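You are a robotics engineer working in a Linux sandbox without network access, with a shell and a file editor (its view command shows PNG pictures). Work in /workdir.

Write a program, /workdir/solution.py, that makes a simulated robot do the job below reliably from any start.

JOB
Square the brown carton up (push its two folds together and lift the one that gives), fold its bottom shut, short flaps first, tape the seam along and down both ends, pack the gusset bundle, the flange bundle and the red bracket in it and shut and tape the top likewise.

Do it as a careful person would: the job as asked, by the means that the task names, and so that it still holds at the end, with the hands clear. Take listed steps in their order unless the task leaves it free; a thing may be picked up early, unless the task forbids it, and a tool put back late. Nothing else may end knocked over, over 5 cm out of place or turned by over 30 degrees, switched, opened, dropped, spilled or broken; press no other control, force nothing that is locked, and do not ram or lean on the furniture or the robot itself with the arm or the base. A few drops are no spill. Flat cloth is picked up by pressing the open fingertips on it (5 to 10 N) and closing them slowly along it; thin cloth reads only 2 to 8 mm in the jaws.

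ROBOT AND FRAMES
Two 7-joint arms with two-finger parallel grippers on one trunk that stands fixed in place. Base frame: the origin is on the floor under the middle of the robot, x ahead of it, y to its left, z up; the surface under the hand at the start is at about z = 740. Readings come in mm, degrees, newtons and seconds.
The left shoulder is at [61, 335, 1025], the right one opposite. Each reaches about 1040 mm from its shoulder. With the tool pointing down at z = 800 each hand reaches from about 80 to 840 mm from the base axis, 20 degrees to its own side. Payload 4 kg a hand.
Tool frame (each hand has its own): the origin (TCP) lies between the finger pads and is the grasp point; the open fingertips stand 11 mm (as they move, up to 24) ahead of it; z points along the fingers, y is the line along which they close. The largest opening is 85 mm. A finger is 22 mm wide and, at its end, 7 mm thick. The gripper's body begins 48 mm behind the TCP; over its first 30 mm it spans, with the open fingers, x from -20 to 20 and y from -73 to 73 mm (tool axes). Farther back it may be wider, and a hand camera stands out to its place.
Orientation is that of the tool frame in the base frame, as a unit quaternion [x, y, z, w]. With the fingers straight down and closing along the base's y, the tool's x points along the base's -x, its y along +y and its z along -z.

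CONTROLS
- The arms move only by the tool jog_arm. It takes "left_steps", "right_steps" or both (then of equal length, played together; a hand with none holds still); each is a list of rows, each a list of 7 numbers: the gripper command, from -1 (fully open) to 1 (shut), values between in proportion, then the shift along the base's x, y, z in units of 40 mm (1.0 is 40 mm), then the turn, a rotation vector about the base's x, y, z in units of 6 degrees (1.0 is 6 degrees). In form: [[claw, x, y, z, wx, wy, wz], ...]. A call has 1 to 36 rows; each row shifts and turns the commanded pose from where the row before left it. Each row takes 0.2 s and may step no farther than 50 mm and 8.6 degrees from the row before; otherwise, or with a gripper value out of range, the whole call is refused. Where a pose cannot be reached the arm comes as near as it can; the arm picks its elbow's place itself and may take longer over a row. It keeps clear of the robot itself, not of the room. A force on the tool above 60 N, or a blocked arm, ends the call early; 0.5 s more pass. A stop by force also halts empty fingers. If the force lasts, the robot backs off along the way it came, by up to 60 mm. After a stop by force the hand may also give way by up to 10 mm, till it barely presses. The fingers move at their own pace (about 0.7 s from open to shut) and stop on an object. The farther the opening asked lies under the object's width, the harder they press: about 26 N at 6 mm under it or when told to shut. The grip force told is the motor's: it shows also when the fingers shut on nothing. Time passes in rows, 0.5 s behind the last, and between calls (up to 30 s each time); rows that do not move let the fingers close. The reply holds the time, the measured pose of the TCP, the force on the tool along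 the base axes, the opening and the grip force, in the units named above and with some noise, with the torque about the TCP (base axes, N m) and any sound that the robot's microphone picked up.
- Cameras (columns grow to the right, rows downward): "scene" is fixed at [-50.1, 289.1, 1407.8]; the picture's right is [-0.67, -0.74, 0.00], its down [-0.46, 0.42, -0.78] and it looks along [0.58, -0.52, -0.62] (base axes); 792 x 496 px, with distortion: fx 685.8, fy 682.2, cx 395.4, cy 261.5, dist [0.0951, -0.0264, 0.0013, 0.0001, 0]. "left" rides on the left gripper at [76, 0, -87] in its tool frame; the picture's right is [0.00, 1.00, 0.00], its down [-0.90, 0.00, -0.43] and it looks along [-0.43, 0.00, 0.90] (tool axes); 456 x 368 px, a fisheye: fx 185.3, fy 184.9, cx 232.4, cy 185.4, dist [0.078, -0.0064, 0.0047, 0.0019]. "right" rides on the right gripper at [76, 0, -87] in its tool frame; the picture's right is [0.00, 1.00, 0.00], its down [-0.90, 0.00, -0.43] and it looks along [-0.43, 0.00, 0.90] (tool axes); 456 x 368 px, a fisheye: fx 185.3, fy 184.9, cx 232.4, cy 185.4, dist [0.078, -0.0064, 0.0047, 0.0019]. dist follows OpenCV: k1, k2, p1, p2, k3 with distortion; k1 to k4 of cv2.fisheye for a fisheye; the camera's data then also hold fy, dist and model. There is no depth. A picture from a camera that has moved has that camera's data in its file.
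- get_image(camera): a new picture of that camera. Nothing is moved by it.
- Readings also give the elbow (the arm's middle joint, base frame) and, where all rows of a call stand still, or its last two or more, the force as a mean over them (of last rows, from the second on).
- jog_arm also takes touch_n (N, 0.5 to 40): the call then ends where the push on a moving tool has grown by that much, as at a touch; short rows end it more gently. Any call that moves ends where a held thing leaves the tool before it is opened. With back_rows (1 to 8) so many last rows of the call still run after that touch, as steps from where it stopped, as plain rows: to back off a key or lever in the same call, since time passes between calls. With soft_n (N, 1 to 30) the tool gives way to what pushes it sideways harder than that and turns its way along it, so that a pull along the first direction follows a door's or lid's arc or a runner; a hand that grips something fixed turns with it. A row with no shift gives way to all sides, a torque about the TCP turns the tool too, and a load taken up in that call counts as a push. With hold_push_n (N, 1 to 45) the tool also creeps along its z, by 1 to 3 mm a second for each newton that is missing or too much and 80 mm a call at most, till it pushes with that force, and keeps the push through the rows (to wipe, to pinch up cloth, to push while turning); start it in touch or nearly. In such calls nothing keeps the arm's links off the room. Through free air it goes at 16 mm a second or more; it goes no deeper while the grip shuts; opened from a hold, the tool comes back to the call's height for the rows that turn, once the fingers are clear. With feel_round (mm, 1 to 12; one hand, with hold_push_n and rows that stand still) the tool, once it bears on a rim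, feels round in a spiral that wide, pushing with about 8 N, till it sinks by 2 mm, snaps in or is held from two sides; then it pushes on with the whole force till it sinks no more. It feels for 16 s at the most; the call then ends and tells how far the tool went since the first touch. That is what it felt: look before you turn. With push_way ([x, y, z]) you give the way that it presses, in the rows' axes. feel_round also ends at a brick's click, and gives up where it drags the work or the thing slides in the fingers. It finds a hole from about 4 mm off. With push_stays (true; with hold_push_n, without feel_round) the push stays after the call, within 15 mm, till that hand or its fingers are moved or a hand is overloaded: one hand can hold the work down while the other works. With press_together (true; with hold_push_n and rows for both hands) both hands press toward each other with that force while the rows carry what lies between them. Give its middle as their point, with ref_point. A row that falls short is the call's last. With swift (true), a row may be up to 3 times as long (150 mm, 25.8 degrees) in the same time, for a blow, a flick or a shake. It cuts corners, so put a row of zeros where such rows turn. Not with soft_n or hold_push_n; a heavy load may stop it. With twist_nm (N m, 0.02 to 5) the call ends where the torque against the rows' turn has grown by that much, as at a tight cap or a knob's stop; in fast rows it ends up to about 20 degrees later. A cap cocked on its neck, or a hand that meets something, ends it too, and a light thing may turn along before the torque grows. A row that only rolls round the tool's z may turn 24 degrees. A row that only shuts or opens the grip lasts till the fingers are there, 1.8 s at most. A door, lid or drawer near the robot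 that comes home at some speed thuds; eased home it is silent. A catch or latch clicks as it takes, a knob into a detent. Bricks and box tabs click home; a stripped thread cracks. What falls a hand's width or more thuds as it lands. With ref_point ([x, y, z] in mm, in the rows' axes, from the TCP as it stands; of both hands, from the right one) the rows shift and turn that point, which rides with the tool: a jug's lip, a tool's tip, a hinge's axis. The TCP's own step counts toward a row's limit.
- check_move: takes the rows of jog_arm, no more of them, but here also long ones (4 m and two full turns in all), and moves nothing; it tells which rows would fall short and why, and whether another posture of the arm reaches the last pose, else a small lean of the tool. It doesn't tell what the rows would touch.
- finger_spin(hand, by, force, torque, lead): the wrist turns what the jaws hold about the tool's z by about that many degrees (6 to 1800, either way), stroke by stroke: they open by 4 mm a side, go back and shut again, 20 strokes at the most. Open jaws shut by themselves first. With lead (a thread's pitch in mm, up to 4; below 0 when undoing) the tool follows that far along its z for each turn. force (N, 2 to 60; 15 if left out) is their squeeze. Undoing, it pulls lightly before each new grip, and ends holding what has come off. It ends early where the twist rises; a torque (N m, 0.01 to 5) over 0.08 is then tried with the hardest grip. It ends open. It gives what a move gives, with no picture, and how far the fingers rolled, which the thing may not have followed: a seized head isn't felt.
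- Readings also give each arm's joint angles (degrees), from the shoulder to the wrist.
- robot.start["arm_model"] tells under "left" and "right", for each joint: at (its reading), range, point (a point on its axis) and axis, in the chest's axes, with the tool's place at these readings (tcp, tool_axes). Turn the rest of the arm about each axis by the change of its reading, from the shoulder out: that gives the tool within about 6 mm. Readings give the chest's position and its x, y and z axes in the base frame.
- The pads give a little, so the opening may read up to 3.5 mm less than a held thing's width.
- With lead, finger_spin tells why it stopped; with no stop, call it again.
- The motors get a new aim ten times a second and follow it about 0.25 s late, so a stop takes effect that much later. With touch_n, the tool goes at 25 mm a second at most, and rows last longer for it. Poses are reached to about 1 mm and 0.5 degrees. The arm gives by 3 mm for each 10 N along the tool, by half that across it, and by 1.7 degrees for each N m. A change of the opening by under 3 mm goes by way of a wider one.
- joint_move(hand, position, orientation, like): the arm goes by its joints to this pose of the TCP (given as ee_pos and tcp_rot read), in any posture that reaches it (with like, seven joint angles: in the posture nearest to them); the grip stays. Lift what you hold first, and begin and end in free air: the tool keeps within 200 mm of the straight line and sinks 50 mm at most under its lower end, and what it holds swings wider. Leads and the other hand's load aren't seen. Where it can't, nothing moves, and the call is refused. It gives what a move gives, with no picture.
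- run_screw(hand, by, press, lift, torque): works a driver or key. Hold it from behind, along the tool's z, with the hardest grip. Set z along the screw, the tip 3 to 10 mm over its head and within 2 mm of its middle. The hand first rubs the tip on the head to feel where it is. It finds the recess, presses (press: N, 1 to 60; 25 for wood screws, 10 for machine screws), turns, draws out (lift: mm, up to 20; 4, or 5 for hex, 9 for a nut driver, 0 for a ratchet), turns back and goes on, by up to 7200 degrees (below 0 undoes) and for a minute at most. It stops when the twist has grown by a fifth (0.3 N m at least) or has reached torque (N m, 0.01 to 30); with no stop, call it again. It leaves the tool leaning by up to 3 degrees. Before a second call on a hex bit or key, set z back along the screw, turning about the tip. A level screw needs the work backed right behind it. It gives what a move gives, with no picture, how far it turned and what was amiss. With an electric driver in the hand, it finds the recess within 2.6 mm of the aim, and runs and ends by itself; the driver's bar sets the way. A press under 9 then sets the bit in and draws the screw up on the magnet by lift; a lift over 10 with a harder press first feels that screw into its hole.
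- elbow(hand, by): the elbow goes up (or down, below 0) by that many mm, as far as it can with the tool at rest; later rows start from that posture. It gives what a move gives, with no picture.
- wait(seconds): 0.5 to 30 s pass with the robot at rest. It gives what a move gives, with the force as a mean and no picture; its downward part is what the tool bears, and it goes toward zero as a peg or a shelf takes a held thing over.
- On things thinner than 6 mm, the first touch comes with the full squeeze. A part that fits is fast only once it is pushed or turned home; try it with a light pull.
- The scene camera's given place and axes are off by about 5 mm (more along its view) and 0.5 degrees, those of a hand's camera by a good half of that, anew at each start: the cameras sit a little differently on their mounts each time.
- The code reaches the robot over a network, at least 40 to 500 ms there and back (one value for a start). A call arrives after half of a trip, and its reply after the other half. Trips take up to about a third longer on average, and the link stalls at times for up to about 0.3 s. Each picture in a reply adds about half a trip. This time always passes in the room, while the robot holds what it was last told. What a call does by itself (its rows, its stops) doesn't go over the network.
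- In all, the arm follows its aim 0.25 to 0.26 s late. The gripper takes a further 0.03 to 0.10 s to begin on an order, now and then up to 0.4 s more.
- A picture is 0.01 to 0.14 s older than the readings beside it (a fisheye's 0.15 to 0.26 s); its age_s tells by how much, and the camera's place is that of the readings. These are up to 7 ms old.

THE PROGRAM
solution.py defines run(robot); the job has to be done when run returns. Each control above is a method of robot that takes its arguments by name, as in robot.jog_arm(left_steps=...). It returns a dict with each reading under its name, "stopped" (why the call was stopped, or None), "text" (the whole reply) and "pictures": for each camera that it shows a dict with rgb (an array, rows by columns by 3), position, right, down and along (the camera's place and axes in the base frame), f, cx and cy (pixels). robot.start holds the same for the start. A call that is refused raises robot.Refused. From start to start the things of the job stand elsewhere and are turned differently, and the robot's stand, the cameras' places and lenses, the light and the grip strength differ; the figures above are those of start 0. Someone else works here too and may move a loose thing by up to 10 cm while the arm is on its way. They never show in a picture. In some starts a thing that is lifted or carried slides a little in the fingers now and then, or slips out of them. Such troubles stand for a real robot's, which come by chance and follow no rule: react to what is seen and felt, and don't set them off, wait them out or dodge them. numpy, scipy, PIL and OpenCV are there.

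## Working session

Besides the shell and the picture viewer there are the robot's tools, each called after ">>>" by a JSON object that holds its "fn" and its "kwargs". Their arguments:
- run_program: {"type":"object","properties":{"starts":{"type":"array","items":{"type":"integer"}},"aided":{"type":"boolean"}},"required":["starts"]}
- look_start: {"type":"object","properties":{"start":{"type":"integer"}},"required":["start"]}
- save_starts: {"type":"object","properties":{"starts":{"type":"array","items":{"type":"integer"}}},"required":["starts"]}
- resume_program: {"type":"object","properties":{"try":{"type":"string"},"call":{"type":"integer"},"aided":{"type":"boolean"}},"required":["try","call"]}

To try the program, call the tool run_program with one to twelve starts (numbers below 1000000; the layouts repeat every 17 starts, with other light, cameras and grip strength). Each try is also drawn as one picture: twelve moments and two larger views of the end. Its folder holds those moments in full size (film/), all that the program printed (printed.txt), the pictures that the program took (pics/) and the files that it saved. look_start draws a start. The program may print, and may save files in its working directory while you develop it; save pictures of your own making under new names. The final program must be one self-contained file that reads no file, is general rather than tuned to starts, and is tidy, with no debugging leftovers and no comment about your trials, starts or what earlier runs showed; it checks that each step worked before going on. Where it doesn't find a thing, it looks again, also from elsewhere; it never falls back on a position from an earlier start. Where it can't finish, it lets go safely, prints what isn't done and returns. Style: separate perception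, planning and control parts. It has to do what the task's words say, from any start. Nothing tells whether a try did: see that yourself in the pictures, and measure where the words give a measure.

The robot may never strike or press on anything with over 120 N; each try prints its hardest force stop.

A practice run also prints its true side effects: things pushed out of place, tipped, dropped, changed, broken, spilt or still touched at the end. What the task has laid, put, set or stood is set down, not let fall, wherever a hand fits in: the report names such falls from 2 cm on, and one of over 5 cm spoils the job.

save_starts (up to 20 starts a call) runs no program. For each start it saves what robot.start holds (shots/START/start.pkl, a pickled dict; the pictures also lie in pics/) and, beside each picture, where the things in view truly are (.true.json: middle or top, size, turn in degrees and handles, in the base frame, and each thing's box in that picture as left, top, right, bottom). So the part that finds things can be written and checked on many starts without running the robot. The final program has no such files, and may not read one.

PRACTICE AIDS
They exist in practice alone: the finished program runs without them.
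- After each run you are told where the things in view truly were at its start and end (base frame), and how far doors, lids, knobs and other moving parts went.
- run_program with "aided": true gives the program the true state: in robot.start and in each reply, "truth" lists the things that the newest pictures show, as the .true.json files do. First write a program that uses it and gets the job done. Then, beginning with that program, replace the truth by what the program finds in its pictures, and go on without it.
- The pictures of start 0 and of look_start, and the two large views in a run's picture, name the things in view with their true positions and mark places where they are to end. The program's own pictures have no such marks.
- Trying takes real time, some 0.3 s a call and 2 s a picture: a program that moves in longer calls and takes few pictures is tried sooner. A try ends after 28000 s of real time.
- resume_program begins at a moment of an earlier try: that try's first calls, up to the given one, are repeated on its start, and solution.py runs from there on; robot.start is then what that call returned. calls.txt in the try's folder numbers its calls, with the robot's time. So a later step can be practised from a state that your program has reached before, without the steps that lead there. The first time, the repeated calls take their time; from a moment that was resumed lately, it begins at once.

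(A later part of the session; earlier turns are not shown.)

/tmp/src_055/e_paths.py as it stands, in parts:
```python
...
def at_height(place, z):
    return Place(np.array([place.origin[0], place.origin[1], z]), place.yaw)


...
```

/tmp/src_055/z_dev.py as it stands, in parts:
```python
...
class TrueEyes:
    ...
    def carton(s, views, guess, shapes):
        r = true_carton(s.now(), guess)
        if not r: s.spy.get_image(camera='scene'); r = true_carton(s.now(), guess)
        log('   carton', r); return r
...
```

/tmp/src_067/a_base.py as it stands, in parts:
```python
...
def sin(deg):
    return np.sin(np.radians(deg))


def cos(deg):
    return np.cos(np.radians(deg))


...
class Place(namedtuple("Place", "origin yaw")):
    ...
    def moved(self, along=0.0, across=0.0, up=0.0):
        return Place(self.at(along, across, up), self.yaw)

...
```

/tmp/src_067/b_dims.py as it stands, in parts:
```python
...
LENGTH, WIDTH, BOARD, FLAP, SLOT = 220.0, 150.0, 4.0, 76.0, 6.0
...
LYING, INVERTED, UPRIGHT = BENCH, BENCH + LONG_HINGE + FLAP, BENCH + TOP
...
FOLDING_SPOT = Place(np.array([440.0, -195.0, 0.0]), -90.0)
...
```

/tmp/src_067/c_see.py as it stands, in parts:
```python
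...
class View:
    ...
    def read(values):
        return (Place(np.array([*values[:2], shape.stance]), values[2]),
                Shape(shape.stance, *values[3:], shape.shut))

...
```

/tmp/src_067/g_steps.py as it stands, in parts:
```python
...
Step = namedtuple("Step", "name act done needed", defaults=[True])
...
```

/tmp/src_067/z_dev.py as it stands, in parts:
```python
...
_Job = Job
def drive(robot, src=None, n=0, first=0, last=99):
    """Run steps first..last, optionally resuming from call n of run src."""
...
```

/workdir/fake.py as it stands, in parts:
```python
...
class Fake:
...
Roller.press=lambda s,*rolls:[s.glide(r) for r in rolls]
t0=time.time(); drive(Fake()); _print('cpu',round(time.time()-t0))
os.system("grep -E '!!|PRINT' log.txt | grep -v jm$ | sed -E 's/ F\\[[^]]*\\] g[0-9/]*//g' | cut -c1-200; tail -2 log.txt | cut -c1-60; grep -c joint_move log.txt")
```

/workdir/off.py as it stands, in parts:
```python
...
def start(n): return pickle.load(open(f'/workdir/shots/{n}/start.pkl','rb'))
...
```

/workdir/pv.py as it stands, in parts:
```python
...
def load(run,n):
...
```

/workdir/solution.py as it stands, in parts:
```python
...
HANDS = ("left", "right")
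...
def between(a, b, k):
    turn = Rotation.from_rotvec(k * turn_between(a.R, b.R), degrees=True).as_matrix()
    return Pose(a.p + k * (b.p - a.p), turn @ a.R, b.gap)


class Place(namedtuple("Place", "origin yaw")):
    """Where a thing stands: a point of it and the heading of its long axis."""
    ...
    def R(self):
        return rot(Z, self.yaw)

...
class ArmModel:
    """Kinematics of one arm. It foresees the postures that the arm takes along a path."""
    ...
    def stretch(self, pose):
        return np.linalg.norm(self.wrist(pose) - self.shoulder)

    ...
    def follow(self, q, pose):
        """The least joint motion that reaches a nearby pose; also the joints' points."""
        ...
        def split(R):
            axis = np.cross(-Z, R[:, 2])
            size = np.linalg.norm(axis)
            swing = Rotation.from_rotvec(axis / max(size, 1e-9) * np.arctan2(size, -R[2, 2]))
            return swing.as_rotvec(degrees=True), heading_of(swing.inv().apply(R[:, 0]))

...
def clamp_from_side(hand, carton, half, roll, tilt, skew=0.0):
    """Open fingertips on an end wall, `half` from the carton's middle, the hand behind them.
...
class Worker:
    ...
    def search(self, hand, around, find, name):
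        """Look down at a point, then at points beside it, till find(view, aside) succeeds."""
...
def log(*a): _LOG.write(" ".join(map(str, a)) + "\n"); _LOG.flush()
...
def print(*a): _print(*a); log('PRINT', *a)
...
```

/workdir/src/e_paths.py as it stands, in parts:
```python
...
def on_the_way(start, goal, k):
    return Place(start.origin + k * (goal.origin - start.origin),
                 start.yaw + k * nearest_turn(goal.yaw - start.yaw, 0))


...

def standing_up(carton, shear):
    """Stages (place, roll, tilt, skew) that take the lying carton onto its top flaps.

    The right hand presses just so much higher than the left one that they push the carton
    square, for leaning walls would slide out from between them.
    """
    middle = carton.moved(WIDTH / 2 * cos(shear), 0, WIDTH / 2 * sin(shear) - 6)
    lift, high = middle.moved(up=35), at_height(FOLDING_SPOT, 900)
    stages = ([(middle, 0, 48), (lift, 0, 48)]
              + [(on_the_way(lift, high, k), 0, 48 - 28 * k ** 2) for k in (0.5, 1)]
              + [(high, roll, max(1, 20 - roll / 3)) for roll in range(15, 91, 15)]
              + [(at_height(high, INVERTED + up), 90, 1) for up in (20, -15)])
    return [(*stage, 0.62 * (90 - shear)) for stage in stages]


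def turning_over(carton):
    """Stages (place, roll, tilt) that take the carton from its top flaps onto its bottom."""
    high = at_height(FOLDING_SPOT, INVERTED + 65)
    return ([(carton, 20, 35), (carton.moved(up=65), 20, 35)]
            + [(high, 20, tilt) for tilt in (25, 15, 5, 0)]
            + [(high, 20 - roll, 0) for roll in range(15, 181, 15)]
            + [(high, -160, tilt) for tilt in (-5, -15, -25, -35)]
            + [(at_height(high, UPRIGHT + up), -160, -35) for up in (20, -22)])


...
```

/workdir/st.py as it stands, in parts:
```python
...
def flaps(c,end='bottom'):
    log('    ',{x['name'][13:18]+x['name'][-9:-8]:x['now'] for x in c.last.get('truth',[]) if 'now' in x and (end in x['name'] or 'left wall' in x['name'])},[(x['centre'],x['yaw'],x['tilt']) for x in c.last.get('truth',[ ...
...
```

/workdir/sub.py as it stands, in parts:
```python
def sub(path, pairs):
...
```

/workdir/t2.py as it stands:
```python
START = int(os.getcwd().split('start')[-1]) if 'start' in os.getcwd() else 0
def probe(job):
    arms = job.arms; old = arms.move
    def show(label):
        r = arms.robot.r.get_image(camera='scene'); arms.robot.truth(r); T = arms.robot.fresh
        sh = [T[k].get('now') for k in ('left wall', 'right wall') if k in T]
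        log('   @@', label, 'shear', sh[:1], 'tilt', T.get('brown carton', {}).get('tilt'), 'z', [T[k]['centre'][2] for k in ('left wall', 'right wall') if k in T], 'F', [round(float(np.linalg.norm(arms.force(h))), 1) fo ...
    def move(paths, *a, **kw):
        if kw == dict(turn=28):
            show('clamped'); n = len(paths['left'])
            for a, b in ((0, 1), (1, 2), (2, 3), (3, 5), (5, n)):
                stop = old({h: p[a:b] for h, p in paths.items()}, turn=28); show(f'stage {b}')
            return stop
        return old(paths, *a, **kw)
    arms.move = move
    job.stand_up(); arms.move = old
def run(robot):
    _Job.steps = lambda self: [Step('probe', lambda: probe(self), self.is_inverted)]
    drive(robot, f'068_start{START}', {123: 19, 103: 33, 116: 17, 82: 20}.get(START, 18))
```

```bash
cd /workdir && python3 - <<'E'
from sub import sub
sub('src/e_paths.py', [
(('def standing_up(carton, shear):', 'def turning_over(carton):'), '''def standing_up(carton, shear):
    """Stages (place, roll, tilt, skew) that take the lying carton onto its top flaps.

    It shears freely, and leaning walls slide out from between the hands. So the right hand
    presses a little higher than the left one, and the fingertips lie flat as soon as they can.
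    """
    middle = carton.moved(WIDTH / 2 * cos(shear), 0, WIDTH / 2 * sin(shear) - 6)
    lift, high = middle.moved(up=45), at_height(FOLDING_SPOT, 900)
    stages = ([(middle, 0, 48), (lift, 0, 32)]
              + [(on_the_way(lift, high, k), 0, tilt) for k, tilt in ((0.5, 18), (1, 12))]
              + [(high, roll, max(1, 12 - roll / 4)) for roll in range(15, 91, 15)]
              + [(at_height(high, INVERTED + up), 90, 1) for up in (20, -15)])
    return [(*stage, 0.25 * (90 - shear)) for stage in stages]


'''),
])
s=open('t2.py').read()
i=s.index('def run(robot):')
s=s[:i]+'''def run(robot):
    old = _Job.steps
    _Job.steps = lambda self: [old(self)[0], Step('probe', lambda: probe(self), self.is_inverted)]
    drive(robot)
'''
open('t2.py','w').write(s)
E
./build.sh t2.py; cat > /tmp/fs.py <<'E'
import re,sys
src=open('/workdir/fake.py').read().replace('drive(Fake())','drive(Fake(), last=1)')
exec(src)
E
for n in $(seq 0 16); do echo $n; done | xargs -P2 -I{} sh -c 'python3 /tmp/fs.py {} > /tmp/fs{}.txt 2>&1'; for n in $(seq 0 16); do echo "#$n"; grep -E 'carry' /tmp/fs$n.txt | cut -c1-200; grep 'carry<stand_up' /tmp/fake$n/log.txt | head -1 | sed -E 's/ F\[[^]]*\] g[0-9/]*//g' | cut -c1-170; done
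```

```text
#0
[27] carry<stand_up 75s | l [440 -69 884] q[7 66 -8 112 81 -83 89] | r [443 -321 884] q[-55 73 -28 93 -37 85 -121] !! right J6 limit
[25] carry<stand_up 65s | l [467 -209 827] q[35 48 -17 99 49 -6 156] | r [579 -502 830] q[-42 76 -41 36 9 103 -51] 
#1
[26] carry<stand_up 77s | l [363 -218 827] q[35 47 -18 100 -72 20 -60] | r [325 -530 830] q[-88 56 -47 100 7 65 -55] 
#2
[26] carry<stand_up 78s | l [411 -154 827] q[26 45 -18 107 -84 20 -49] | r [417 -468 830] q[-70 58 -46 94 4 65 -59] 
#3
[26] carry<stand_up 78s | l [377 -138 827] q[34 43 -4 108 -79 35 -47] | r [322 -447 830] q[-88 53 -51 116 6 51 -62] 
#4
[25] carry<stand_up 70s | l [429 -182 827] q[8 75 -77 108 119 49 113] | r [557 -469 830] q[-41 71 -36 49 4 96 -49] 
#5
[25] carry<stand_up 75s | l [419 -177 827] q[13 56 -49 106 -67 -10 -65] | r [474 -486 830] q[-60 63 -44 77 5 78 -56] 
#6
[25] carry<stand_up 67s | l [430 -215 827] q[36 52 -6 85 -58 40 -69] | r [348 -519 830] q[-88 55 -47 104 3 58 -60] 
#7
[25] carry<stand_up 67s | l [498 -91 827] q[-6 66 -67 110 113 30 121] | r [626 -378 830] q[-27 72 -23 39 -10 98 -51] 
#8
[25] carry<stand_up 67s | l [475 -242 827] q[32 53 -18 86 -52 18 -88] | r [502 -555 830] q[-46 61 -7 62 -22 89 -37] 
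#9
[25] carry<stand_up 77s | l [435 -137 827] q[31 50 0 89 -58 51 -56] | r [318 -428 830] q[-95 53 -55 125 5 39 -70] 
#10
[27] carry<stand_up 83s | l [461 -106 827] q[18 45 -23 111 -109 13 -29] | r [537 -411 830] q[-36 58 -16 71 -18 80 -44] 
#11
[25] carry<stand_up 66s | l [535 -179 827] q[26 53 -15 86 -55 25 -81] | r [573 -491 830] q[-42 65 -20 55 -15 88 -50] 
#12
[29] carry<stand_up 100s | l [369 -122 827] q[48 38 5 124 -130 30 -25] | r [451 -426 830] q[-58 60 -46 87 6 72 -57] 
#13
[27] carry<stand_up 86s | l [414 -191 827] q[28 48 -21 101 -72 17 -61] | r [414 -505 830] q[-73 59 -46 90 5 69 -58] 
#14
[27] carry<stand_up 82s | l [491 -136 827] q[12 52 -37 102 -69 1 -65] | r [573 -440 830] q[-36 64 -18 57 -15 88 -47] 
#15
[27] carry<stand_up 86s | l [440 -193 827] q[29 49 -17 96 -66 21 -67] | r [440 -507 830] q[-69 60 -44 85 4 71 -58] 
#16
[27] carry<stand_up 83s | l [392 -178 827] q[36 48 -3 94 -63 42 -58] | r [289 -475 830] q[-99 54 -53 119 7 49 -63] 
```

```bash
cd /workdir && cat > /tmp/su.py <<'E'
import os,pickle,glob,re
os.chdir('/tmp')
exec(open('/workdir/solution.py').read().split('# ======================================= DEV')[0])
S=pickle.load(open('/workdir/shots/0/start.pkl','rb')); M={h:ArmModel(S,h) for h in HANDS}; print(M['right'].low,M['right'].high)
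def variant(carton,shear,V):
    middle = carton.moved(WIDTH / 2 * cos(shear), 0, WIDTH / 2 * sin(shear) - 6)
    lift, high = middle.moved(up=V[0]), at_height(FOLDING_SPOT, 900)
    t=V[1]
    return ([(middle,0,48),(lift,0,t[0])]+[(on_the_way(lift,high,k),0,tt) for k,tt in ((.5,t[1]),(1,t[2]))]+[(high,r,max(1,t[2]-r/V[2])) for r in range(15,91,15)])
VS=[(35,(48,41,20),3),(45,(32,18,12),4),(40,(40,22,12),4),(40,(38,24,14),4),(35,(42,26,14),4)]
seen=set()
for d in sorted(glob.glob('/workdir/runs/06[3-5]_start*')):
    n=int(d.split('start')[1])%17
    if n in seen: continue
    L=open(d+'/log.txt').read().split('\n'); idx=[i for i,l in enumerate(L) if 'carry<stand_up' in l]
    if not idx: continue
    seen.add(n); i=idx[0]; pre=[l for l in L[:i] if ' carton [' in l][-1]
    a=[float(v) for v in re.search(r'\] \[ *(\d+) +(-?\d+) +\d+\] (\S+) \[ *(\d+)',pre).groups()]
    qs=[np.array(q.split(),float) for q in re.findall(r' q\[([^\]]*)\]',L[i-1])]
    out=[]
    for V in VS:
        st=variant(Place(np.array([a[0],a[1],740]),a[2]),a[3],V); r=[]
        for h,q in zip(HANDS,qs):
            P=[clamp_from_side(h,s[0],105,*s[1:]) for s in st]; room=99; low=999; j=0; str_=0
            for p0,p1 in zip(P,P[1:]):
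                for k in (.25,.5,.75,1):
                    p=between(p0,p1,k); q,pts=M[h].follow(q,p); rr=np.minimum(q-M[h].low,M[h].high-q)
                    if rr.min()<room: room=rr.min(); j=rr.argmin()+1
                    low=min(low,(p.p+p.R@[100,0,-87])[2]); str_=max(str_,M[h].stretch(p))
            r.append(f'{room:3.0f}J{j}')
        out.append(' '.join(r)+f' s{str_:.0f} z{low:.0f}')
    print(f'{n:2d}',' | '.join(out))
E
python3 /tmp/su.py
```

```text
[-175. -126. -175.    2. -175. -117. -175.] [175. 126. 175. 145. 175. 117. 175.]
 0  30J4  17J6 s673 z831 |   1J5  -3J6 s715 z815 |   7J5   8J6 s695 z819 |  10J5   5J6 s700 z823 |  13J5  10J6 s690 z823
 1  29J4  33J6 s509 z831 |  29J4  32J6 s502 z815 |  29J4  33J6 s502 z819 |  29J4  33J6 s504 z823 |  29J4  33J6 s504 z823
 2  29J4  32J6 s509 z831 |  29J4  32J6 s519 z815 |  29J4  32J6 s503 z819 |  29J4  32J6 s506 z823 |  29J4  32J6 s504 z823
 3  29J4  15J4 s509 z831 |  30J4  16J4 s502 z815 |  30J4  15J4 s502 z819 |  29J4  16J4 s504 z823 |  29J4  15J4 s504 z823
 4  29J4  25J6 s637 z831 |  -3J5   9J6 s679 z815 |   4J5  17J6 s659 z819 |   7J5  15J6 s664 z823 |  10J5  19J6 s654 z823
 5  29J4  31J4 s509 z831 |  30J4  32J6 s502 z816 |  30J4  32J4 s502 z819 |  29J4  32J4 s504 z823 |  29J4  32J4 s504 z823
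 6  29J4  33J6 s509 z831 |  29J4  33J6 s509 z815 |  29J4  33J6 s502 z819 |  29J4  33J6 s504 z823 |  29J4  33J6 s504 z823
 7  29J4  21J6 s674 z831 |  23J2   5J6 s710 z815 |  23J2  14J6 s693 z819 |  25J2  12J6 s697 z823 |  25J2  16J6 s688 z823
 8  29J4  33J6 s560 z831 |  29J4  32J6 s594 z815 |  29J4  33J6 s578 z819 |  29J4  33J6 s582 z823 |  29J4  33J6 s573 z823
 9  29J4  19J4 s509 z831 |  30J4  20J4 s502 z815 |  30J4  20J4 s502 z819 |  29J4  20J4 s504 z823 |  29J4  19J4 s504 z823
10  24J2  17J6 s574 z831 |  21J2  17J6 s607 z815 |  22J2  17J6 s591 z819 |  22J2  17J6 s595 z823 |  23J2  17J6 s586 z823
11  29J4  19J6 s637 z831 |  30J4  16J6 s670 z815 |  30J4  19J6 s654 z819 |  29J4  19J6 s658 z823 |  29J4  19J6 s650 z823
12  26J4  32J6 s509 z831 |  17J4  31J6 s545 z815 |  19J4  31J6 s527 z819 |  19J4  31J6 s532 z823 |  20J4  31J6 s522 z823
13  29J4  32J6 s509 z831 |  30J4  32J6 s542 z815 |  30J4  32J6 s524 z819 |  29J4  32J6 s528 z823 |  29J4  32J6 s519 z823
14  29J4  18J6 s619 z831 |  27J2  18J6 s654 z815 |  27J2  18J6 s637 z819 |  29J4  18J6 s642 z823 |  29J4  18J6 s633 z823
15  29J4  31J6 s522 z831 |  29J4  31J6 s558 z815 |  29J4  31J6 s541 z819 |  29J4  31J6 s545 z823 |  29J4  31J6 s536 z823
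16  28J4  21J4 s509 z831 |  29J4  23J4 s502 z815 |  29J4  22J4 s502 z819 |  28J4  22J4 s504 z823 |  28J4  22J4 s504 z823
```

```bash
cd /workdir && python3 - <<'E'
from sub import sub
sub('src/e_paths.py', [
('middle.moved(up=45)', 'middle.moved(up=35)'), ('(lift, 0, 32)]', '(lift, 0, 42)]'),
('((0.5, 18), (1, 12))', '((0.5, 26), (1, 14))'), ('max(1, 12 - roll / 4)', 'max(1, 14 - roll / 4)')])
E
./build.sh t2.py
```

```text
(no output)
```

>>> {"fn": "run_program", "kwargs": {"starts": [133,109,123,75,119,106], "aided": true}}

```text
start 133: the program ran to its end; ended at 113 s after 44 calls; force stops 0; side effects: none; picture: runs/074_start133/film.png
truly, at the start (base frame, mm): brown carton middle [488.0, -124.0, 742.0], turned -75.0 degrees; gusset bundle middle [370.0, 203.0, 754.0], turned -87.0 degrees; brown carton inside top [448.0, -135.0, 818.0], turned -75.0 degrees; flange bundle middle [465.0, 207.0, 757.0], turned -87.0 degrees; red bracket middle [560.0, 211.0, 763.0], turned -87.0 degrees; green goods tray middle [465.0, 207.0, 745.0], turned -87.0 degrees; brown carton back wall middle [527.0, -269.0, 751.0], turned to 178.0 degrees (shut 90.0, open 0.0); brown carton back bottom flap middle [444.0, -291.0, 751.0], turned to 0.0 degrees (shut 90.0, open 0.0); brown carton back top flap middle [610.0, -246.0, 751.0], turned to 0.0 degrees (shut 90.0, open 0.0); brown carton left wall middle [479.0, -90.0, 748.0], turned to 2.0 degrees (shut 90.0, open 0.0); brown carton front bottom flap middle [405.0, -146.0, 742.0], turned to 0.0 degrees (shut 90.0, open 0.0); brown carton left bottom flap middle [400.0, -111.0, 748.0], turned to 0.0 degrees (shut 90.0, open 0.0); brown carton front top flap middle [572.0, -101.0, 742.0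], turned to 0.0 degrees (shut 90.0, open 0.0); brown carton left top flap middle [559.0, -69.0, 748.0], turned to 0.0 degrees (shut 90.0, open 0.0); red tape gun middle [482.0, -471.0, 769.0], turned -6.0 degrees; carton leaflet middle [836.0, -70.0, 873.0], turned -83.0 degrees
truly, at the end (base frame, mm): brown carton middle [371.0, -194.0, 864.0], turned -90.0 degrees; gusset bundle middle [370.0, 203.0, 754.0], turned -87.0 degrees; brown carton inside top [448.0, -193.0, 906.0], turned -90.0 degrees; flange bundle middle [465.0, 207.0, 757.0], turned -87.0 degrees; red bracket middle [560.0, 211.0, 763.0], turned -87.0 degrees; brown carton front bottom flap middle [371.0, -194.0, 950.0], turned to 0.0 degrees (shut 90.0, open 0.0); brown carton right bottom flap middle [449.0, -306.0, 946.0], turned to -0.0 degrees (shut 90.0, open 0.0); brown carton back bottom flap middle [525.0, -196.0, 950.0], turned to 0.0 degrees (shut 90.0, open 0.0); brown carton left bottom flap middle [448.0, -83.0, 946.0], turned to -0.0 degrees (shut 90.0, open 0.0); brown carton right wall middle [449.0, -306.0, 864.0], turned to 88.8 degrees (shut 90.0, open 0.0); brown carton back wall middle [525.0, -196.0, 864.0], turned to 91.2 degrees (shut 90.0, open 0.0); brown carton left wall middle [448.0, -83.0, 864.0], turned to 88.8 degrees (shut 90.0, open 0.0); brown carton front top flap middle [372.0, -194.0, 778.0], turned to 1.4 degrees (shut 90.0, open 0.0); brown carton right top flap middle [449.0, -306.0, 782.0], turned to -0.0 degrees (shut 90.0, open 0.0); brown carton left top flap middle [448.0, -83.0, 782.0], turned to -0.0 degrees (shut 90.0, open 0.0); brown carton back top flap middle [525.0, -196.0, 778.0], turned to -0.0 degrees (shut 90.0, open 0.0)
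truly, parts that move: brown carton back wall turns from 90 (shut) to 0 (open) degrees: 178 at the start, 45 to 178 on the way, 91.2 at the end; brown carton back bottom flap turns from 90 (shut) to 0 (open) degrees: 0 at the start, 0 to 0 on the way, 0 at the end; brown carton back top flap turns from 90 (shut) to 0 (open) degrees: 0 at the start, 0 to 0 on the way, -0 at the end; brown carton left wall turns from 90 (shut) to 0 (open) degrees: 2 at the start, 2 to 135 on the way, 88.8 at the end; brown carton front bottom flap turns from 90 (shut) to 0 (open) degrees: 0 at the start, 0 to 0 on the way, 0 at the end; brown carton left bottom flap turns from 90 (shut) to 0 (open) degrees: 0 at the start, 0 to 0 on the way, -0 at the end; brown carton front top flap turns from 90 (shut) to 0 (open) degrees: 0 at the start, 0 to 1.4 on the way, 1.4 at the end; brown carton left top flap turns from 90 (shut) to 0 (open) degrees: 0 at the start, 0 to 0 on the way, -0 at the end
The carton is packed, shut and taped.

start 109: the program ran to its end; ended at 111 s after 44 calls; force stops 0; side effects: none; picture: runs/074_start109/film.png
truly, at the start (base frame, mm): brown carton middle [493.0, -79.0, 742.0], turned -66.0 degrees; gusset bundle middle [507.0, 215.0, 754.0], turned -106.0 degrees; brown carton inside top [455.0, -97.0, 818.0], turned -66.0 degrees; flange bundle middle [599.0, 189.0, 757.0], turned -106.0 degrees; red bracket middle [690.0, 164.0, 763.0], turned -106.0 degrees; green goods tray middle [599.0, 189.0, 745.0], turned -106.0 degrees; brown carton back wall middle [556.0, -216.0, 751.0], turned to 178.0 degrees (shut 90.0, open 0.0); brown carton back bottom flap middle [477.0, -251.0, 751.0], turned to 0.0 degrees (shut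 90.0, open 0.0); brown carton right wall middle [570.0, -248.0, 744.0], turned to 2.0 degrees (shut 90.0, open 0.0); brown carton right bottom flap middle [495.0, -282.0, 744.0], turned to -0.0 degrees (shut 90.0, open 0.0); brown carton back top flap middle [634.0, -180.0, 751.0], turned to 0.0 degrees (shut 90.0, open 0.0); brown carton front bottom flap middle [415.0, -115.0, 742.0], turned to 0.0 degrees (shut 90.0, open 0.0); brown carton left wall middle [479.0, -47.0, 748.0], turned to 2.0 degrees (shut 90.0, open 0.0); brown carton right top flap middle [645.0, -213.0, 744.0], turned to -0.0 degrees (shut 90.0, open 0.0); brown carton left bottom flap middle [404.0, -81.0, 748.0], turned to 0.0 degrees (shut 90.0, open 0.0); brown carton front top flap middle [572.0, -43.0, 742.0], turned to 0.0 degrees (shut 90.0, open 0.0)
truly, at the end (base frame, mm): brown carton middle [373.0, -195.0, 864.0], turned -89.0 degrees; gusset bundle middle [507.0, 215.0, 754.0], turned -106.0 degrees; brown carton inside top [449.0, -194.0, 906.0], turned -89.0 degrees; flange bundle middle [599.0, 189.0, 757.0], turned -106.0 degrees; red bracket middle [690.0, 164.0, 763.0], turned -106.0 degrees; brown carton front bottom flap middle [373.0, -195.0, 950.0], turned to 0.2 degrees (shut 90.0, open 0.0); brown carton right bottom flap middle [452.0, -308.0, 946.0], turned to -0.0 degrees (shut 90.0, open 0.0); brown carton back bottom flap middle [526.0, -197.0, 950.0], turned to 0.0 degrees (shut 90.0, open 0.0); brown carton left bottom flap middle [447.0, -84.0, 946.0], turned to 0.0 degrees (shut 90.0, open 0.0); brown carton right wall middle [452.0, -308.0, 864.0], turned to 88.1 degrees (shut 90.0, open 0.0); brown carton back wall middle [526.0, -197.0, 864.0], turned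 to 91.9 degrees (shut 90.0, open 0.0); brown carton left wall middle [447.0, -84.0, 864.0], turned to 88.1 degrees (shut 90.0, open 0.0); brown carton front top flap middle [373.0, -195.0, 778.0], turned to 0.1 degrees (shut 90.0, open 0.0); brown carton right top flap middle [452.0, -308.0, 782.0], turned to -0.0 degrees (shut 90.0, open 0.0); brown carton back top flap middle [526.0, -197.0, 778.0], turned to 1.1 degrees (shut 90.0, open 0.0); brown carton left top flap middle [447.0, -84.0, 782.0], turned to -0.0 degrees (shut 90.0, open 0.0)
truly, parts that move: brown carton back wall turns from 90 (shut) to 0 (open) degrees: 178 at the start, 45 to 178 on the way, 91.9 at the end; brown carton back bottom flap turns from 90 (shut) to 0 (open) degrees: 0 at the start, 0 to 0 on the way, 0 at the end; brown carton right wall turns from 90 (shut) to 0 (open) degrees: 2 at the start, 2 to 135 on the way, 88.1 at the end; brown carton right bottom flap turns from 90 (shut) to 0 (open) degrees: -0 at the start, -0 to -0 on the way, -0 at the end; brown carton back top flap turns from 90 (shut) to 0 (open) degrees: 0 at the start, 0 to 1.1 on the way, 1.1 at the end; brown carton front bottom flap turns from 90 (shut) to 0 (open) degrees: 0 at the start, 0 to 0.2 on the way, 0.2 at the end; brown carton left wall turns from 90 (shut) to 0 (open) degrees: 2 at the start, 2 to 135 on the way, 88.1 at the end; brown carton right top flap turns from 90 (shut) to 0 (open) degrees: -0 at the start, -0 to -0 on the way, -0 at the end
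The carton is packed, shut and taped.

start 123: the program ran to its end; ended at 127 s after 45 calls; force stops 0; side effects: none; picture: runs/074_start123/film.png
truly, at the start (base frame, mm): brown carton middle [424.0, -170.0, 742.0], turned -66.0 degrees; gusset bundle middle [382.0, 123.0, 754.0], turned -60.0 degrees; brown carton inside top [386.0, -187.0, 818.0], turned -66.0 degrees; flange bundle middle [464.0, 171.0, 757.0], turned -60.0 degrees; red bracket middle [547.0, 218.0, 763.0], turned -60.0 degrees; brown carton back wall middle [485.0, -307.0, 751.0], turned to 178.0 degrees (shut 90.0, open 0.0); brown carton back top flap middle [564.0, -272.0, 751.0], turned to 0.0 degrees (shut 90.0, open 0.0); brown carton front top flap middle [503.0, -135.0, 742.0], turned to 0.0 degrees (shut 90.0, open 0.0); brown carton back bottom flap middle [406.0, -342.0, 751.0], turned to 0.0 degrees (shut 90.0, open 0.0); brown carton left wall middle [410.0, -138.0, 748.0], turned to 2.0 degrees (shut 90.0, open 0.0); brown carton left top flap middle [486.0, -105.0, 748.0], turned to 0.0 degrees (shut 90.0, open 0.0); green goods tray middle [464.0, 171.0, 745.0], turned -60.0 degrees; brown carton front bottom flap middle [345.0, -205.0, 742.0], turned to 0.0 degrees (shut 90.0, open 0.0); brown carton left bottom flap middle [335.0, -171.0, 748.0], turned to 0.0 degrees (shut 90.0, open 0.0); carton leaflet middle [800.0, -234.0, 873.0], turned -96.0 degrees; red tape gun middle [476.0, -529.0, 769.0], turned -8.0 degrees
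truly, at the end (base frame, mm): brown carton middle [374.0, -194.0, 864.0], turned -91.0 degrees; gusset bundle middle [382.0, 123.0, 754.0], turned -60.0 degrees; brown carton inside top [450.0, -195.0, 906.0], turned -91.0 degrees; flange bundle middle [464.0, 171.0, 757.0], turned -60.0 degrees; red bracket middle [547.0, 218.0, 763.0], turned -60.0 degrees; brown carton front bottom flap middle [374.0, -194.0, 950.0], turned to 0.0 degrees (shut 90.0, open 0.0); brown carton right bottom flap middle [449.0, -306.0, 946.0], turned to -0.0 degrees (shut 90.0, open 0.0); brown carton back bottom flap middle [527.0, -195.0, 950.0], turned to -0.0 degrees (shut 90.0, open 0.0); brown carton left bottom flap middle [451.0, -83.0, 946.0], turned to -0.0 degrees (shut 90.0, open 0.0); brown carton right wall middle [449.0, -306.0, 864.0], turned to 90.0 degrees (shut 90.0, open 0.0); brown carton back wall middle [527.0, -195.0, 864.0], turned to 90.0 degrees (shut 90.0, open 0.0); brown carton left wall middle [451.0, -83.0, 864.0], turned to 90.0 degrees (shut 90.0, open 0.0); brown carton front top flap middle [374.0, -194.0, 778.0], turned to 0.1 degrees (shut 90.0, open 0.0); brown carton right top flap middle [449.0, -306.0, 782.0], turned to -0.0 degrees (shut 90.0, open 0.0); brown carton back top flap middle [527.0, -195.0, 778.0], turned to 0.3 degrees (shut 90.0, open 0.0); brown carton left top flap middle [451.0, -83.0, 782.0], turned to -0.0 degrees (shut 90.0, open 0.0)
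truly, parts that move: brown carton back wall turns from 90 (shut) to 0 (open) degrees: 178 at the start, 45 to 178 on the way, 90 at the end; brown carton back top flap turns from 90 (shut) to 0 (open) degrees: 0 at the start, 0 to 0.3 on the way, 0.3 at the end; brown carton front top flap turns from 90 (shut) to 0 (open) degrees: 0 at the start, 0 to 0.2 on the way, 0.1 at the end; brown carton back bottom flap turns from 90 (shut) to 0 (open) degrees: 0 at the start, 0 to 0 on the way, -0 at the end; brown carton left wall turns from 90 (shut) to 0 (open) degrees: 2 at the start, 2 to 135 on the way, 90 at the end; brown carton left top flap turns from 90 (shut) to 0 (open) degrees: 0 at the start, 0 to 0 on the way, -0 at the end; brown carton front bottom flap turns from 90 (shut) to 0 (open) degrees: 0 at the start, 0 to 0 on the way, 0 at the end; brown carton left bottom flap turns from 90 (shut) to 0 (open) degrees: 0 at the start, 0 to 0 on the way, -0 at the end
The carton is packed, shut and taped.

start 75: the program ran to its end; ended at 109 s after 44 calls; force stops 0; side effects: none; picture: runs/074_start75/film.png
truly, at the start (base frame, mm): brown carton middle [493.0, -79.0, 742.0], turned -66.0 degrees; gusset bundle middle [508.0, 214.0, 754.0], turned -106.0 degrees; brown carton inside top [455.0, -97.0, 818.0], turned -66.0 degrees; flange bundle middle [599.0, 189.0, 757.0], turned -106.0 degrees; red bracket middle [691.0, 163.0, 763.0], turned -106.0 degrees; brown carton back wall middle [555.0, -216.0, 751.0], turned to 178.0 degrees (shut 90.0, open 0.0); brown carton back bottom flap middle [477.0, -251.0, 751.0], turned to 0.0 degrees (shut 90.0, open 0.0); brown carton right wall middle [570.0, -248.0, 744.0],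 turned to 2.0 degrees (shut 90.0, open 0.0); brown carton right bottom flap middle [495.0, -282.0, 744.0], turned to -0.0 degrees (shut 90.0, open 0.0); brown carton back top flap middle [634.0, -180.0, 751.0], turned to 0.0 degrees (shut 90.0, open 0.0); brown carton front bottom flap middle [415.0, -115.0, 742.0], turned to 0.0 degrees (shut 90.0, open 0.0); brown carton left wall middle [479.0, -47.0, 748.0], turned to 2.0 degrees (shut 90.0, open 0.0); brown carton right top flap middle [645.0, -214.0, 744.0], turned to -0.0 degrees (shut 90.0, open 0.0); brown carton left bottom flap middle [404.0, -81.0, 748.0], turned to 0.0 degrees (shut 90.0, open 0.0); green goods tray middle [599.0, 189.0, 745.0], turned -106.0 degrees; brown carton front top flap middle [572.0, -44.0, 742.0], turned to 0.0 degrees (shut 90.0, open 0.0)
truly, at the end (base frame, mm): brown carton middle [373.0, -195.0, 864.0], turned -88.0 degrees; gusset bundle middle [508.0, 214.0, 754.0], turned -106.0 degrees; brown carton inside top [449.0, -192.0, 906.0], turned -88.0 degrees; flange bundle middle [599.0, 189.0, 757.0], turned -106.0 degrees; red bracket middle [691.0, 163.0, 763.0], turned -106.0 degrees; brown carton front bottom flap middle [373.0, -195.0, 950.0], turned to 0.1 degrees (shut 90.0, open 0.0); brown carton right bottom flap middle [453.0, -307.0, 946.0], turned to -0.0 degrees (shut 90.0, open 0.0); brown carton back bottom flap middle [526.0, -196.0, 950.0], turned to 0.0 degrees (shut 90.0, open 0.0); brown carton left bottom flap middle [446.0, -84.0, 946.0], turned to 0.0 degrees (shut 90.0, open 0.0); brown carton right wall middle [453.0, -307.0, 864.0], turned to 87.4 degrees (shut 90.0, open 0.0); brown carton back wall middle [526.0, -196.0, 864.0], turned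 to 92.6 degrees (shut 90.0, open 0.0); brown carton left wall middle [446.0, -84.0, 864.0], turned to 87.4 degrees (shut 90.0, open 0.0); brown carton front top flap middle [374.0, -195.0, 778.0], turned to 1.4 degrees (shut 90.0, open 0.0); brown carton right top flap middle [453.0, -307.0, 782.0], turned to -0.0 degrees (shut 90.0, open 0.0); brown carton left top flap middle [446.0, -84.0, 782.0], turned to -0.0 degrees (shut 90.0, open 0.0); brown carton back top flap middle [526.0, -196.0, 778.0], turned to 0.0 degrees (shut 90.0, open 0.0)
truly, parts that move: brown carton back wall turns from 90 (shut) to 0 (open) degrees: 178 at the start, 45 to 178 on the way, 92.6 at the end; brown carton back bottom flap turns from 90 (shut) to 0 (open) degrees: 0 at the start, 0 to 0 on the way, 0 at the end; brown carton right wall turns from 90 (shut) to 0 (open) degrees: 2 at the start, 2 to 135 on the way, 87.4 at the end; brown carton right bottom flap turns from 90 (shut) to 0 (open) degrees: -0 at the start, -0 to -0 on the way, -0 at the end; brown carton back top flap turns from 90 (shut) to 0 (open) degrees: 0 at the start, 0 to 0 on the way, 0 at the end; brown carton front bottom flap turns from 90 (shut) to 0 (open) degrees: 0 at the start, 0 to 0.1 on the way, 0.1 at the end; brown carton left wall turns from 90 (shut) to 0 (open) degrees: 2 at the start, 2 to 135 on the way, 87.4 at the end; brown carton right top flap turns from 90 (shut) to 0 (open) degrees: -0 at the start, -0 to -0 on the way, -0 at the end
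The carton is packed, shut and taped.

start 119: the program ran to its end; ended at 135 s after 45 calls; force stops 0; side effects: none; picture: runs/074_start119/film.png
truly, at the start (base frame, mm): brown carton middle [462.0, -197.0, 742.0], turned -69.0 degrees; gusset bundle middle [494.0, 88.0, 754.0], turned -97.0 degrees; brown carton inside top [423.0, -213.0, 818.0], turned -69.0 degrees; flange bundle middle [588.0, 75.0, 757.0], turned -97.0 degrees; red bracket middle [682.0, 63.0, 763.0], turned -97.0 degrees; green goods tray middle [588.0, 75.0, 745.0], turned -97.0 degrees; brown carton left top flap middle [526.0, -135.0, 748.0], turned to 0.0 degrees (shut 90.0, open 0.0); brown carton back bottom flap middle [436.0, -368.0, 751.0], turned to 0.0 degrees (shut 90.0, open 0.0); brown carton right bottom flap middle [452.0, -400.0, 744.0], turned to -0.0 degrees (shut 90.0, open 0.0); brown carton left wall middle [449.0, -165.0, 748.0], turned to 2.0 degrees (shut 90.0, open 0.0); brown carton back wall middle [516.0, -337.0, 751.0], turned to 178.0 degrees (shut 90.0, open 0.0); brown carton right wall middle [529.0, -370.0, 744.0], turned to 2.0 degrees (shut 90.0, open 0.0); brown carton front top flap middle [542.0, -166.0, 742.0], turned to 0.0 degrees (shut 90.0, open 0.0); brown carton back top flap middle [597.0, -306.0, 751.0], turned to 0.0 degrees (shut 90.0, open 0.0); brown carton right top flap middle [606.0, -340.0, 744.0], turned to -0.0 degrees (shut 90.0, open 0.0); brown carton left bottom flap middle [372.0, -194.0, 748.0], turned to 0.0 degrees (shut 90.0, open 0.0)
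truly, at the end (base frame, mm): brown carton middle [374.0, -195.0, 864.0], turned -89.0 degrees; gusset bundle middle [494.0, 88.0, 754.0], turned -97.0 degrees; brown carton inside top [451.0, -194.0, 906.0], turned -89.0 degrees; flange bundle middle [588.0, 75.0, 757.0], turned -97.0 degrees; red bracket middle [682.0, 63.0, 763.0], turned -97.0 degrees; brown carton front bottom flap middle [374.0, -195.0, 950.0], turned to 0.1 degrees (shut 90.0, open 0.0); brown carton right bottom flap middle [452.0, -308.0, 946.0], turned to -0.0 degrees (shut 90.0, open 0.0); brown carton back bottom flap middle [528.0, -197.0, 950.0], turned to 0.0 degrees (shut 90.0, open 0.0); brown carton left bottom flap middle [450.0, -84.0, 946.0], turned to -0.0 degrees (shut 90.0, open 0.0); brown carton right wall middle [453.0, -308.0, 864.0], turned to 88.4 degrees (shut 90.0, open 0.0); brown carton back wall middle [528.0, -197.0, 864.0], turned to 91.6 degrees (shut 90.0, open 0.0); brown carton left wall middle [450.0, -84.0, 864.0], turned to 88.4 degrees (shut 90.0, open 0.0); brown carton front top flap middle [375.0, -195.0, 778.0], turned to 0.1 degrees (shut 90.0, open 0.0); brown carton right top flap middle [452.0, -308.0, 782.0], turned to -0.0 degrees (shut 90.0, open 0.0); brown carton left top flap middle [450.0, -84.0, 782.0], turned to -0.0 degrees (shut 90.0, open 0.0); brown carton back top flap middle [527.0, -197.0, 778.0], turned to 0.9 degrees (shut 90.0, open 0.0)
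truly, parts that move: brown carton left top flap turns from 90 (shut) to 0 (open) degrees: 0 at the start, 0 to 0 on the way, -0 at the end; brown carton back bottom flap turns from 90 (shut) to 0 (open) degrees: 0 at the start, 0 to 0 on the way, 0 at the end; brown carton right bottom flap turns from 90 (shut) to 0 (open) degrees: -0 at the start, -0 to -0 on the way, -0 at the end; brown carton left wall turns from 90 (shut) to 0 (open) degrees: 2 at the start, 2 to 135 on the way, 88.4 at the end; brown carton back wall turns from 90 (shut) to 0 (open) degrees: 178 at the start, 45 to 178 on the way, 91.6 at the end; brown carton right wall turns from 90 (shut) to 0 (open) degrees: 2 at the start, 2 to 135 on the way, 88.4 at the end; brown carton front top flap turns from 90 (shut) to 0 (open) degrees: 0 at the start, 0 to 0.1 on the way, 0.1 at the end; brown carton back top flap turns from 90 (shut) to 0 (open) degrees: 0 at the start, 0 to 0.9 on the way, 0.9 at the end
The carton is packed, shut and taped.

start 106: the program ran to its end; ended at 210 s after 73 calls; force stops 1, the hardest at 69 N; side effects: none; picture: runs/074_start106/film.png
truly, at the start (base frame, mm): brown carton middle [424.0, -170.0, 742.0], turned -66.0 degrees; gusset bundle middle [382.0, 123.0, 754.0], turned -60.0 degrees; brown carton inside top [386.0, -187.0, 818.0], turned -66.0 degrees; flange bundle middle [464.0, 171.0, 757.0], turned -60.0 degrees; red bracket middle [547.0, 218.0, 763.0], turned -60.0 degrees; brown carton back wall middle [485.0, -307.0, 751.0], turned to 178.0 degrees (shut 90.0, open 0.0); brown carton right wall middle [499.0, -339.0, 744.0], turned to 2.0 degrees (shut 90.0, open 0.0); brown carton back top flap middle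 [564.0, -272.0, 751.0], turned to 0.0 degrees (shut 90.0, open 0.0); brown carton back bottom flap middle [406.0, -342.0, 751.0], turned to 0.0 degrees (shut 90.0, open 0.0); brown carton right top flap middle [574.0, -306.0, 744.0], turned to -0.0 degrees (shut 90.0, open 0.0); brown carton right bottom flap middle [423.0, -372.0, 744.0], turned to -0.0 degrees (shut 90.0, open 0.0); brown carton left wall middle [410.0, -138.0, 748.0], turned to 2.0 degrees (shut 90.0, open 0.0); brown carton front top flap middle [503.0, -135.0, 742.0], turned to 0.0 degrees (shut 90.0, open 0.0); brown carton front bottom flap middle [345.0, -205.0, 742.0], turned to 0.0 degrees (shut 90.0, open 0.0); brown carton left top flap middle [486.0, -105.0, 748.0], turned to 0.0 degrees (shut 90.0, open 0.0); brown carton left bottom flap middle [335.0, -171.0, 748.0], turned to 0.0 degrees (shut 90.0, open 0.0)
truly, at the end (base frame, mm): brown carton middle [373.0, -195.0, 864.0], turned -90.0 degrees; gusset bundle middle [382.0, 123.0, 754.0], turned -60.0 degrees; brown carton inside top [450.0, -195.0, 906.0], turned -90.0 degrees; flange bundle middle [464.0, 171.0, 757.0], turned -60.0 degrees; red bracket middle [547.0, 218.0, 763.0], turned -60.0 degrees; brown carton front bottom flap middle [373.0, -195.0, 950.0], turned to 0.1 degrees (shut 90.0, open 0.0); brown carton right bottom flap middle [450.0, -308.0, 946.0], turned to 0.1 degrees (shut 90.0, open 0.0); brown carton back bottom flap middle [527.0, -196.0, 950.0], turned to 0.3 degrees (shut 90.0, open 0.0); brown carton left bottom flap middle [450.0, -84.0, 946.0], turned to 0.1 degrees (shut 90.0, open 0.0); brown carton right wall middle [450.0, -308.0, 864.0], turned to 89.4 degrees (shut 90.0, open 0.0);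 brown carton back wall middle [527.0, -196.0, 864.0], turned to 90.6 degrees (shut 90.0, open 0.0); brown carton left wall middle [450.0, -84.0, 864.0], turned to 89.4 degrees (shut 90.0, open 0.0); brown carton front top flap middle [374.0, -195.0, 778.0], turned to 1.0 degrees (shut 90.0, open 0.0); brown carton right top flap middle [450.0, -307.0, 782.0], turned to 0.2 degrees (shut 90.0, open 0.0); brown carton back top flap middle [527.0, -196.0, 778.0], turned to -0.5 degrees (shut 90.0, open 0.0); brown carton left top flap middle [450.0, -84.0, 782.0], turned to 0.3 degrees (shut 90.0, open 0.0)
truly, parts that move: brown carton back wall turns from 90 (shut) to 0 (open) degrees: 178 at the start, 45 to 178 on the way, 90.6 at the end; brown carton right wall turns from 90 (shut) to 0 (open) degrees: 2 at the start, 2 to 135 on the way, 89.4 at the end; brown carton back top flap turns from 90 (shut) to 0 (open) degrees: 0 at the start, -0.5 to 0 on the way, -0.5 at the end; brown carton back bottom flap turns from 90 (shut) to 0 (open) degrees: 0 at the start, 0 to 0.3 on the way, 0.3 at the end; brown carton right top flap turns from 90 (shut) to 0 (open) degrees: -0 at the start, -0 to 0.2 on the way, 0.2 at the end; brown carton right bottom flap turns from 90 (shut) to 0 (open) degrees: -0 at the start, -0 to 0.1 on the way, 0.1 at the end; brown carton left wall turns from 90 (shut) to 0 (open) degrees: 2 at the start, 2 to 135 on the way, 89.4 at the end; brown carton front top flap turns from 90 (shut) to 0 (open) degrees: 0 at the start, -0.1 to 1 on the way, 1 at the end
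Trying to square the carton up: a hand was stopped (stopped in row 14 (left hand): the force on the tool passed its limit at 69 N (the readings are from after the stop); the commanded pose is now the measured one).
Not yet done: square the carton up.
Trying to square the carton up: there was no room for the fingers beside a fold.
Not yet done: square the carton up.
The carton is packed, shut and taped.
```

```bash
cd /workdir && for d in runs/074_*; do echo $d; grep -hE "@@|PRINT" $d/log.txt | cut -c1-200; done
```

```text
runs/074_start106
PRINT Trying to square the carton up: a hand was stopped (stopped in row 14 (left hand): the force on the tool passed its limit at 69 N (the readings are from after the stop); the commanded pose is no
PRINT Not yet done: square the carton up.
PRINT Trying to square the carton up: there was no room for the fingers beside a fold.
PRINT Not yet done: square the carton up.
   @@ clamped shear [78.6] tilt 0 z [818.0, 819.0] F [14.2, 12.9]
   @@ stage 1 shear [78.6] tilt 2 z [848.0, 854.0] F [14.2, 13.6]
   @@ stage 2 shear [79.1] tilt None z [878.0, 881.0] F [15.0, 14.7]
   @@ stage 3 shear [79.2] tilt 1 z [907.0, 909.0] F [13.3, 14.2]
   @@ stage 5 shear [84.4] tilt 30 z [906.0, 907.0] F [13.3, 14.7]
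   @@ stage 10 shear [90.2] tilt 90 z [882.0, 881.0] F [14.4, 14.8]
PRINT The carton is packed, shut and taped.
runs/074_start109
   @@ clamped shear [78.9] tilt 0 z [818.0, 818.0] F [11.8, 12.2]
   @@ stage 1 shear [78.9] tilt 1 z [851.0, 853.0] F [11.8, 12.3]
   @@ stage 2 shear [78.9] tilt 1 z [878.0, 882.0] F [10.9, 12.1]
   @@ stage 3 shear [78.8] tilt 1 z [907.0, 909.0] F [13.3, 13.2]
   @@ stage 5 shear [83.2] tilt 31 z [904.0, 907.0] F [12.6, 13.3]
   @@ stage 10 shear [88.4] tilt 91 z [883.0, 882.0] F [14.0, 14.2]
PRINT The carton is packed, shut and taped.
runs/074_start119
   @@ clamped shear [79.5] tilt 0 z [818.0, 819.0] F [13.0, 13.0]
   @@ stage 1 shear [79.6] tilt 1 z [851.0, 854.0] F [14.3, 14.3]
   @@ stage 2 shear [79.9] tilt 1 z [879.0, 882.0] F [16.2, 16.6]
   @@ stage 3 shear [79.9] tilt None z [909.0, 910.0] F [13.9, 15.2]
   @@ stage 5 shear [84.3] tilt 31 z [905.0, 907.0] F [14.7, 14.5]
   @@ stage 10 shear [89.3] tilt 91 z [881.0, 883.0] F [14.6, 14.4]
PRINT The carton is packed, shut and taped.
runs/074_start123
   @@ clamped shear [78.8] tilt 1 z [818.0, 819.0] F [15.4, 15.7]
   @@ stage 1 shear [78.8] tilt 1 z [850.0, 854.0] F [17.1, 17.3]
   @@ stage 2 shear [78.8] tilt 1 z [879.0, 882.0] F [14.8, 13.6]
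   @@ stage 3 shear [78.8] tilt 1 z [906.0, 908.0] F [15.0, 14.6]
   @@ stage 5 shear [84.9] tilt 30 z [906.0, 906.0] F [14.7, 15.1]
   @@ stage 10 shear [90.6] tilt 90 z [883.0, 883.0] F [13.6, 14.8]
PRINT The carton is packed, shut and taped.
runs/074_start133
   @@ clamped shear [79.4] tilt 0 z [818.0, 818.0] F [12.1, 12.7]
   @@ stage 1 shear [79.4] tilt 1 z [850.0, 854.0] F [12.3, 10.9]
   @@ stage 2 shear [77.4] tilt 1 z [878.0, 883.0] F [9.9, 9.9]
   @@ stage 3 shear [75.5] tilt 1 z [906.0, 909.0] F [10.4, 10.0]
   @@ stage 5 shear [83.2] tilt 29 z [905.0, 905.0] F [11.5, 11.0]
   @@ stage 10 shear [88.9] tilt 89 z [881.0, 877.0] F [13.5, 13.5]
PRINT The carton is packed, shut and taped.
runs/074_start75
   @@ clamped shear [78.7] tilt None z [818.0, 818.0] F [12.7, 13.2]
   @@ stage 1 shear [78.4] tilt 2 z [849.0, 855.0] F [11.9, 12.0]
   @@ stage 2 shear [66.9] tilt 2 z [877.0, 883.0] F [12.7, 12.7]
   @@ stage 3 shear [74.3] tilt 2 z [904.0, 911.0] F [12.6, 12.9]
   @@ stage 5 shear [82.4] tilt 28 z [904.0, 909.0] F [13.4, 14.0]
   @@ stage 10 shear [88.2] tilt 88 z [883.0, 882.0] F [14.4, 13.8]
PRINT The carton is packed, shut and taped.
```

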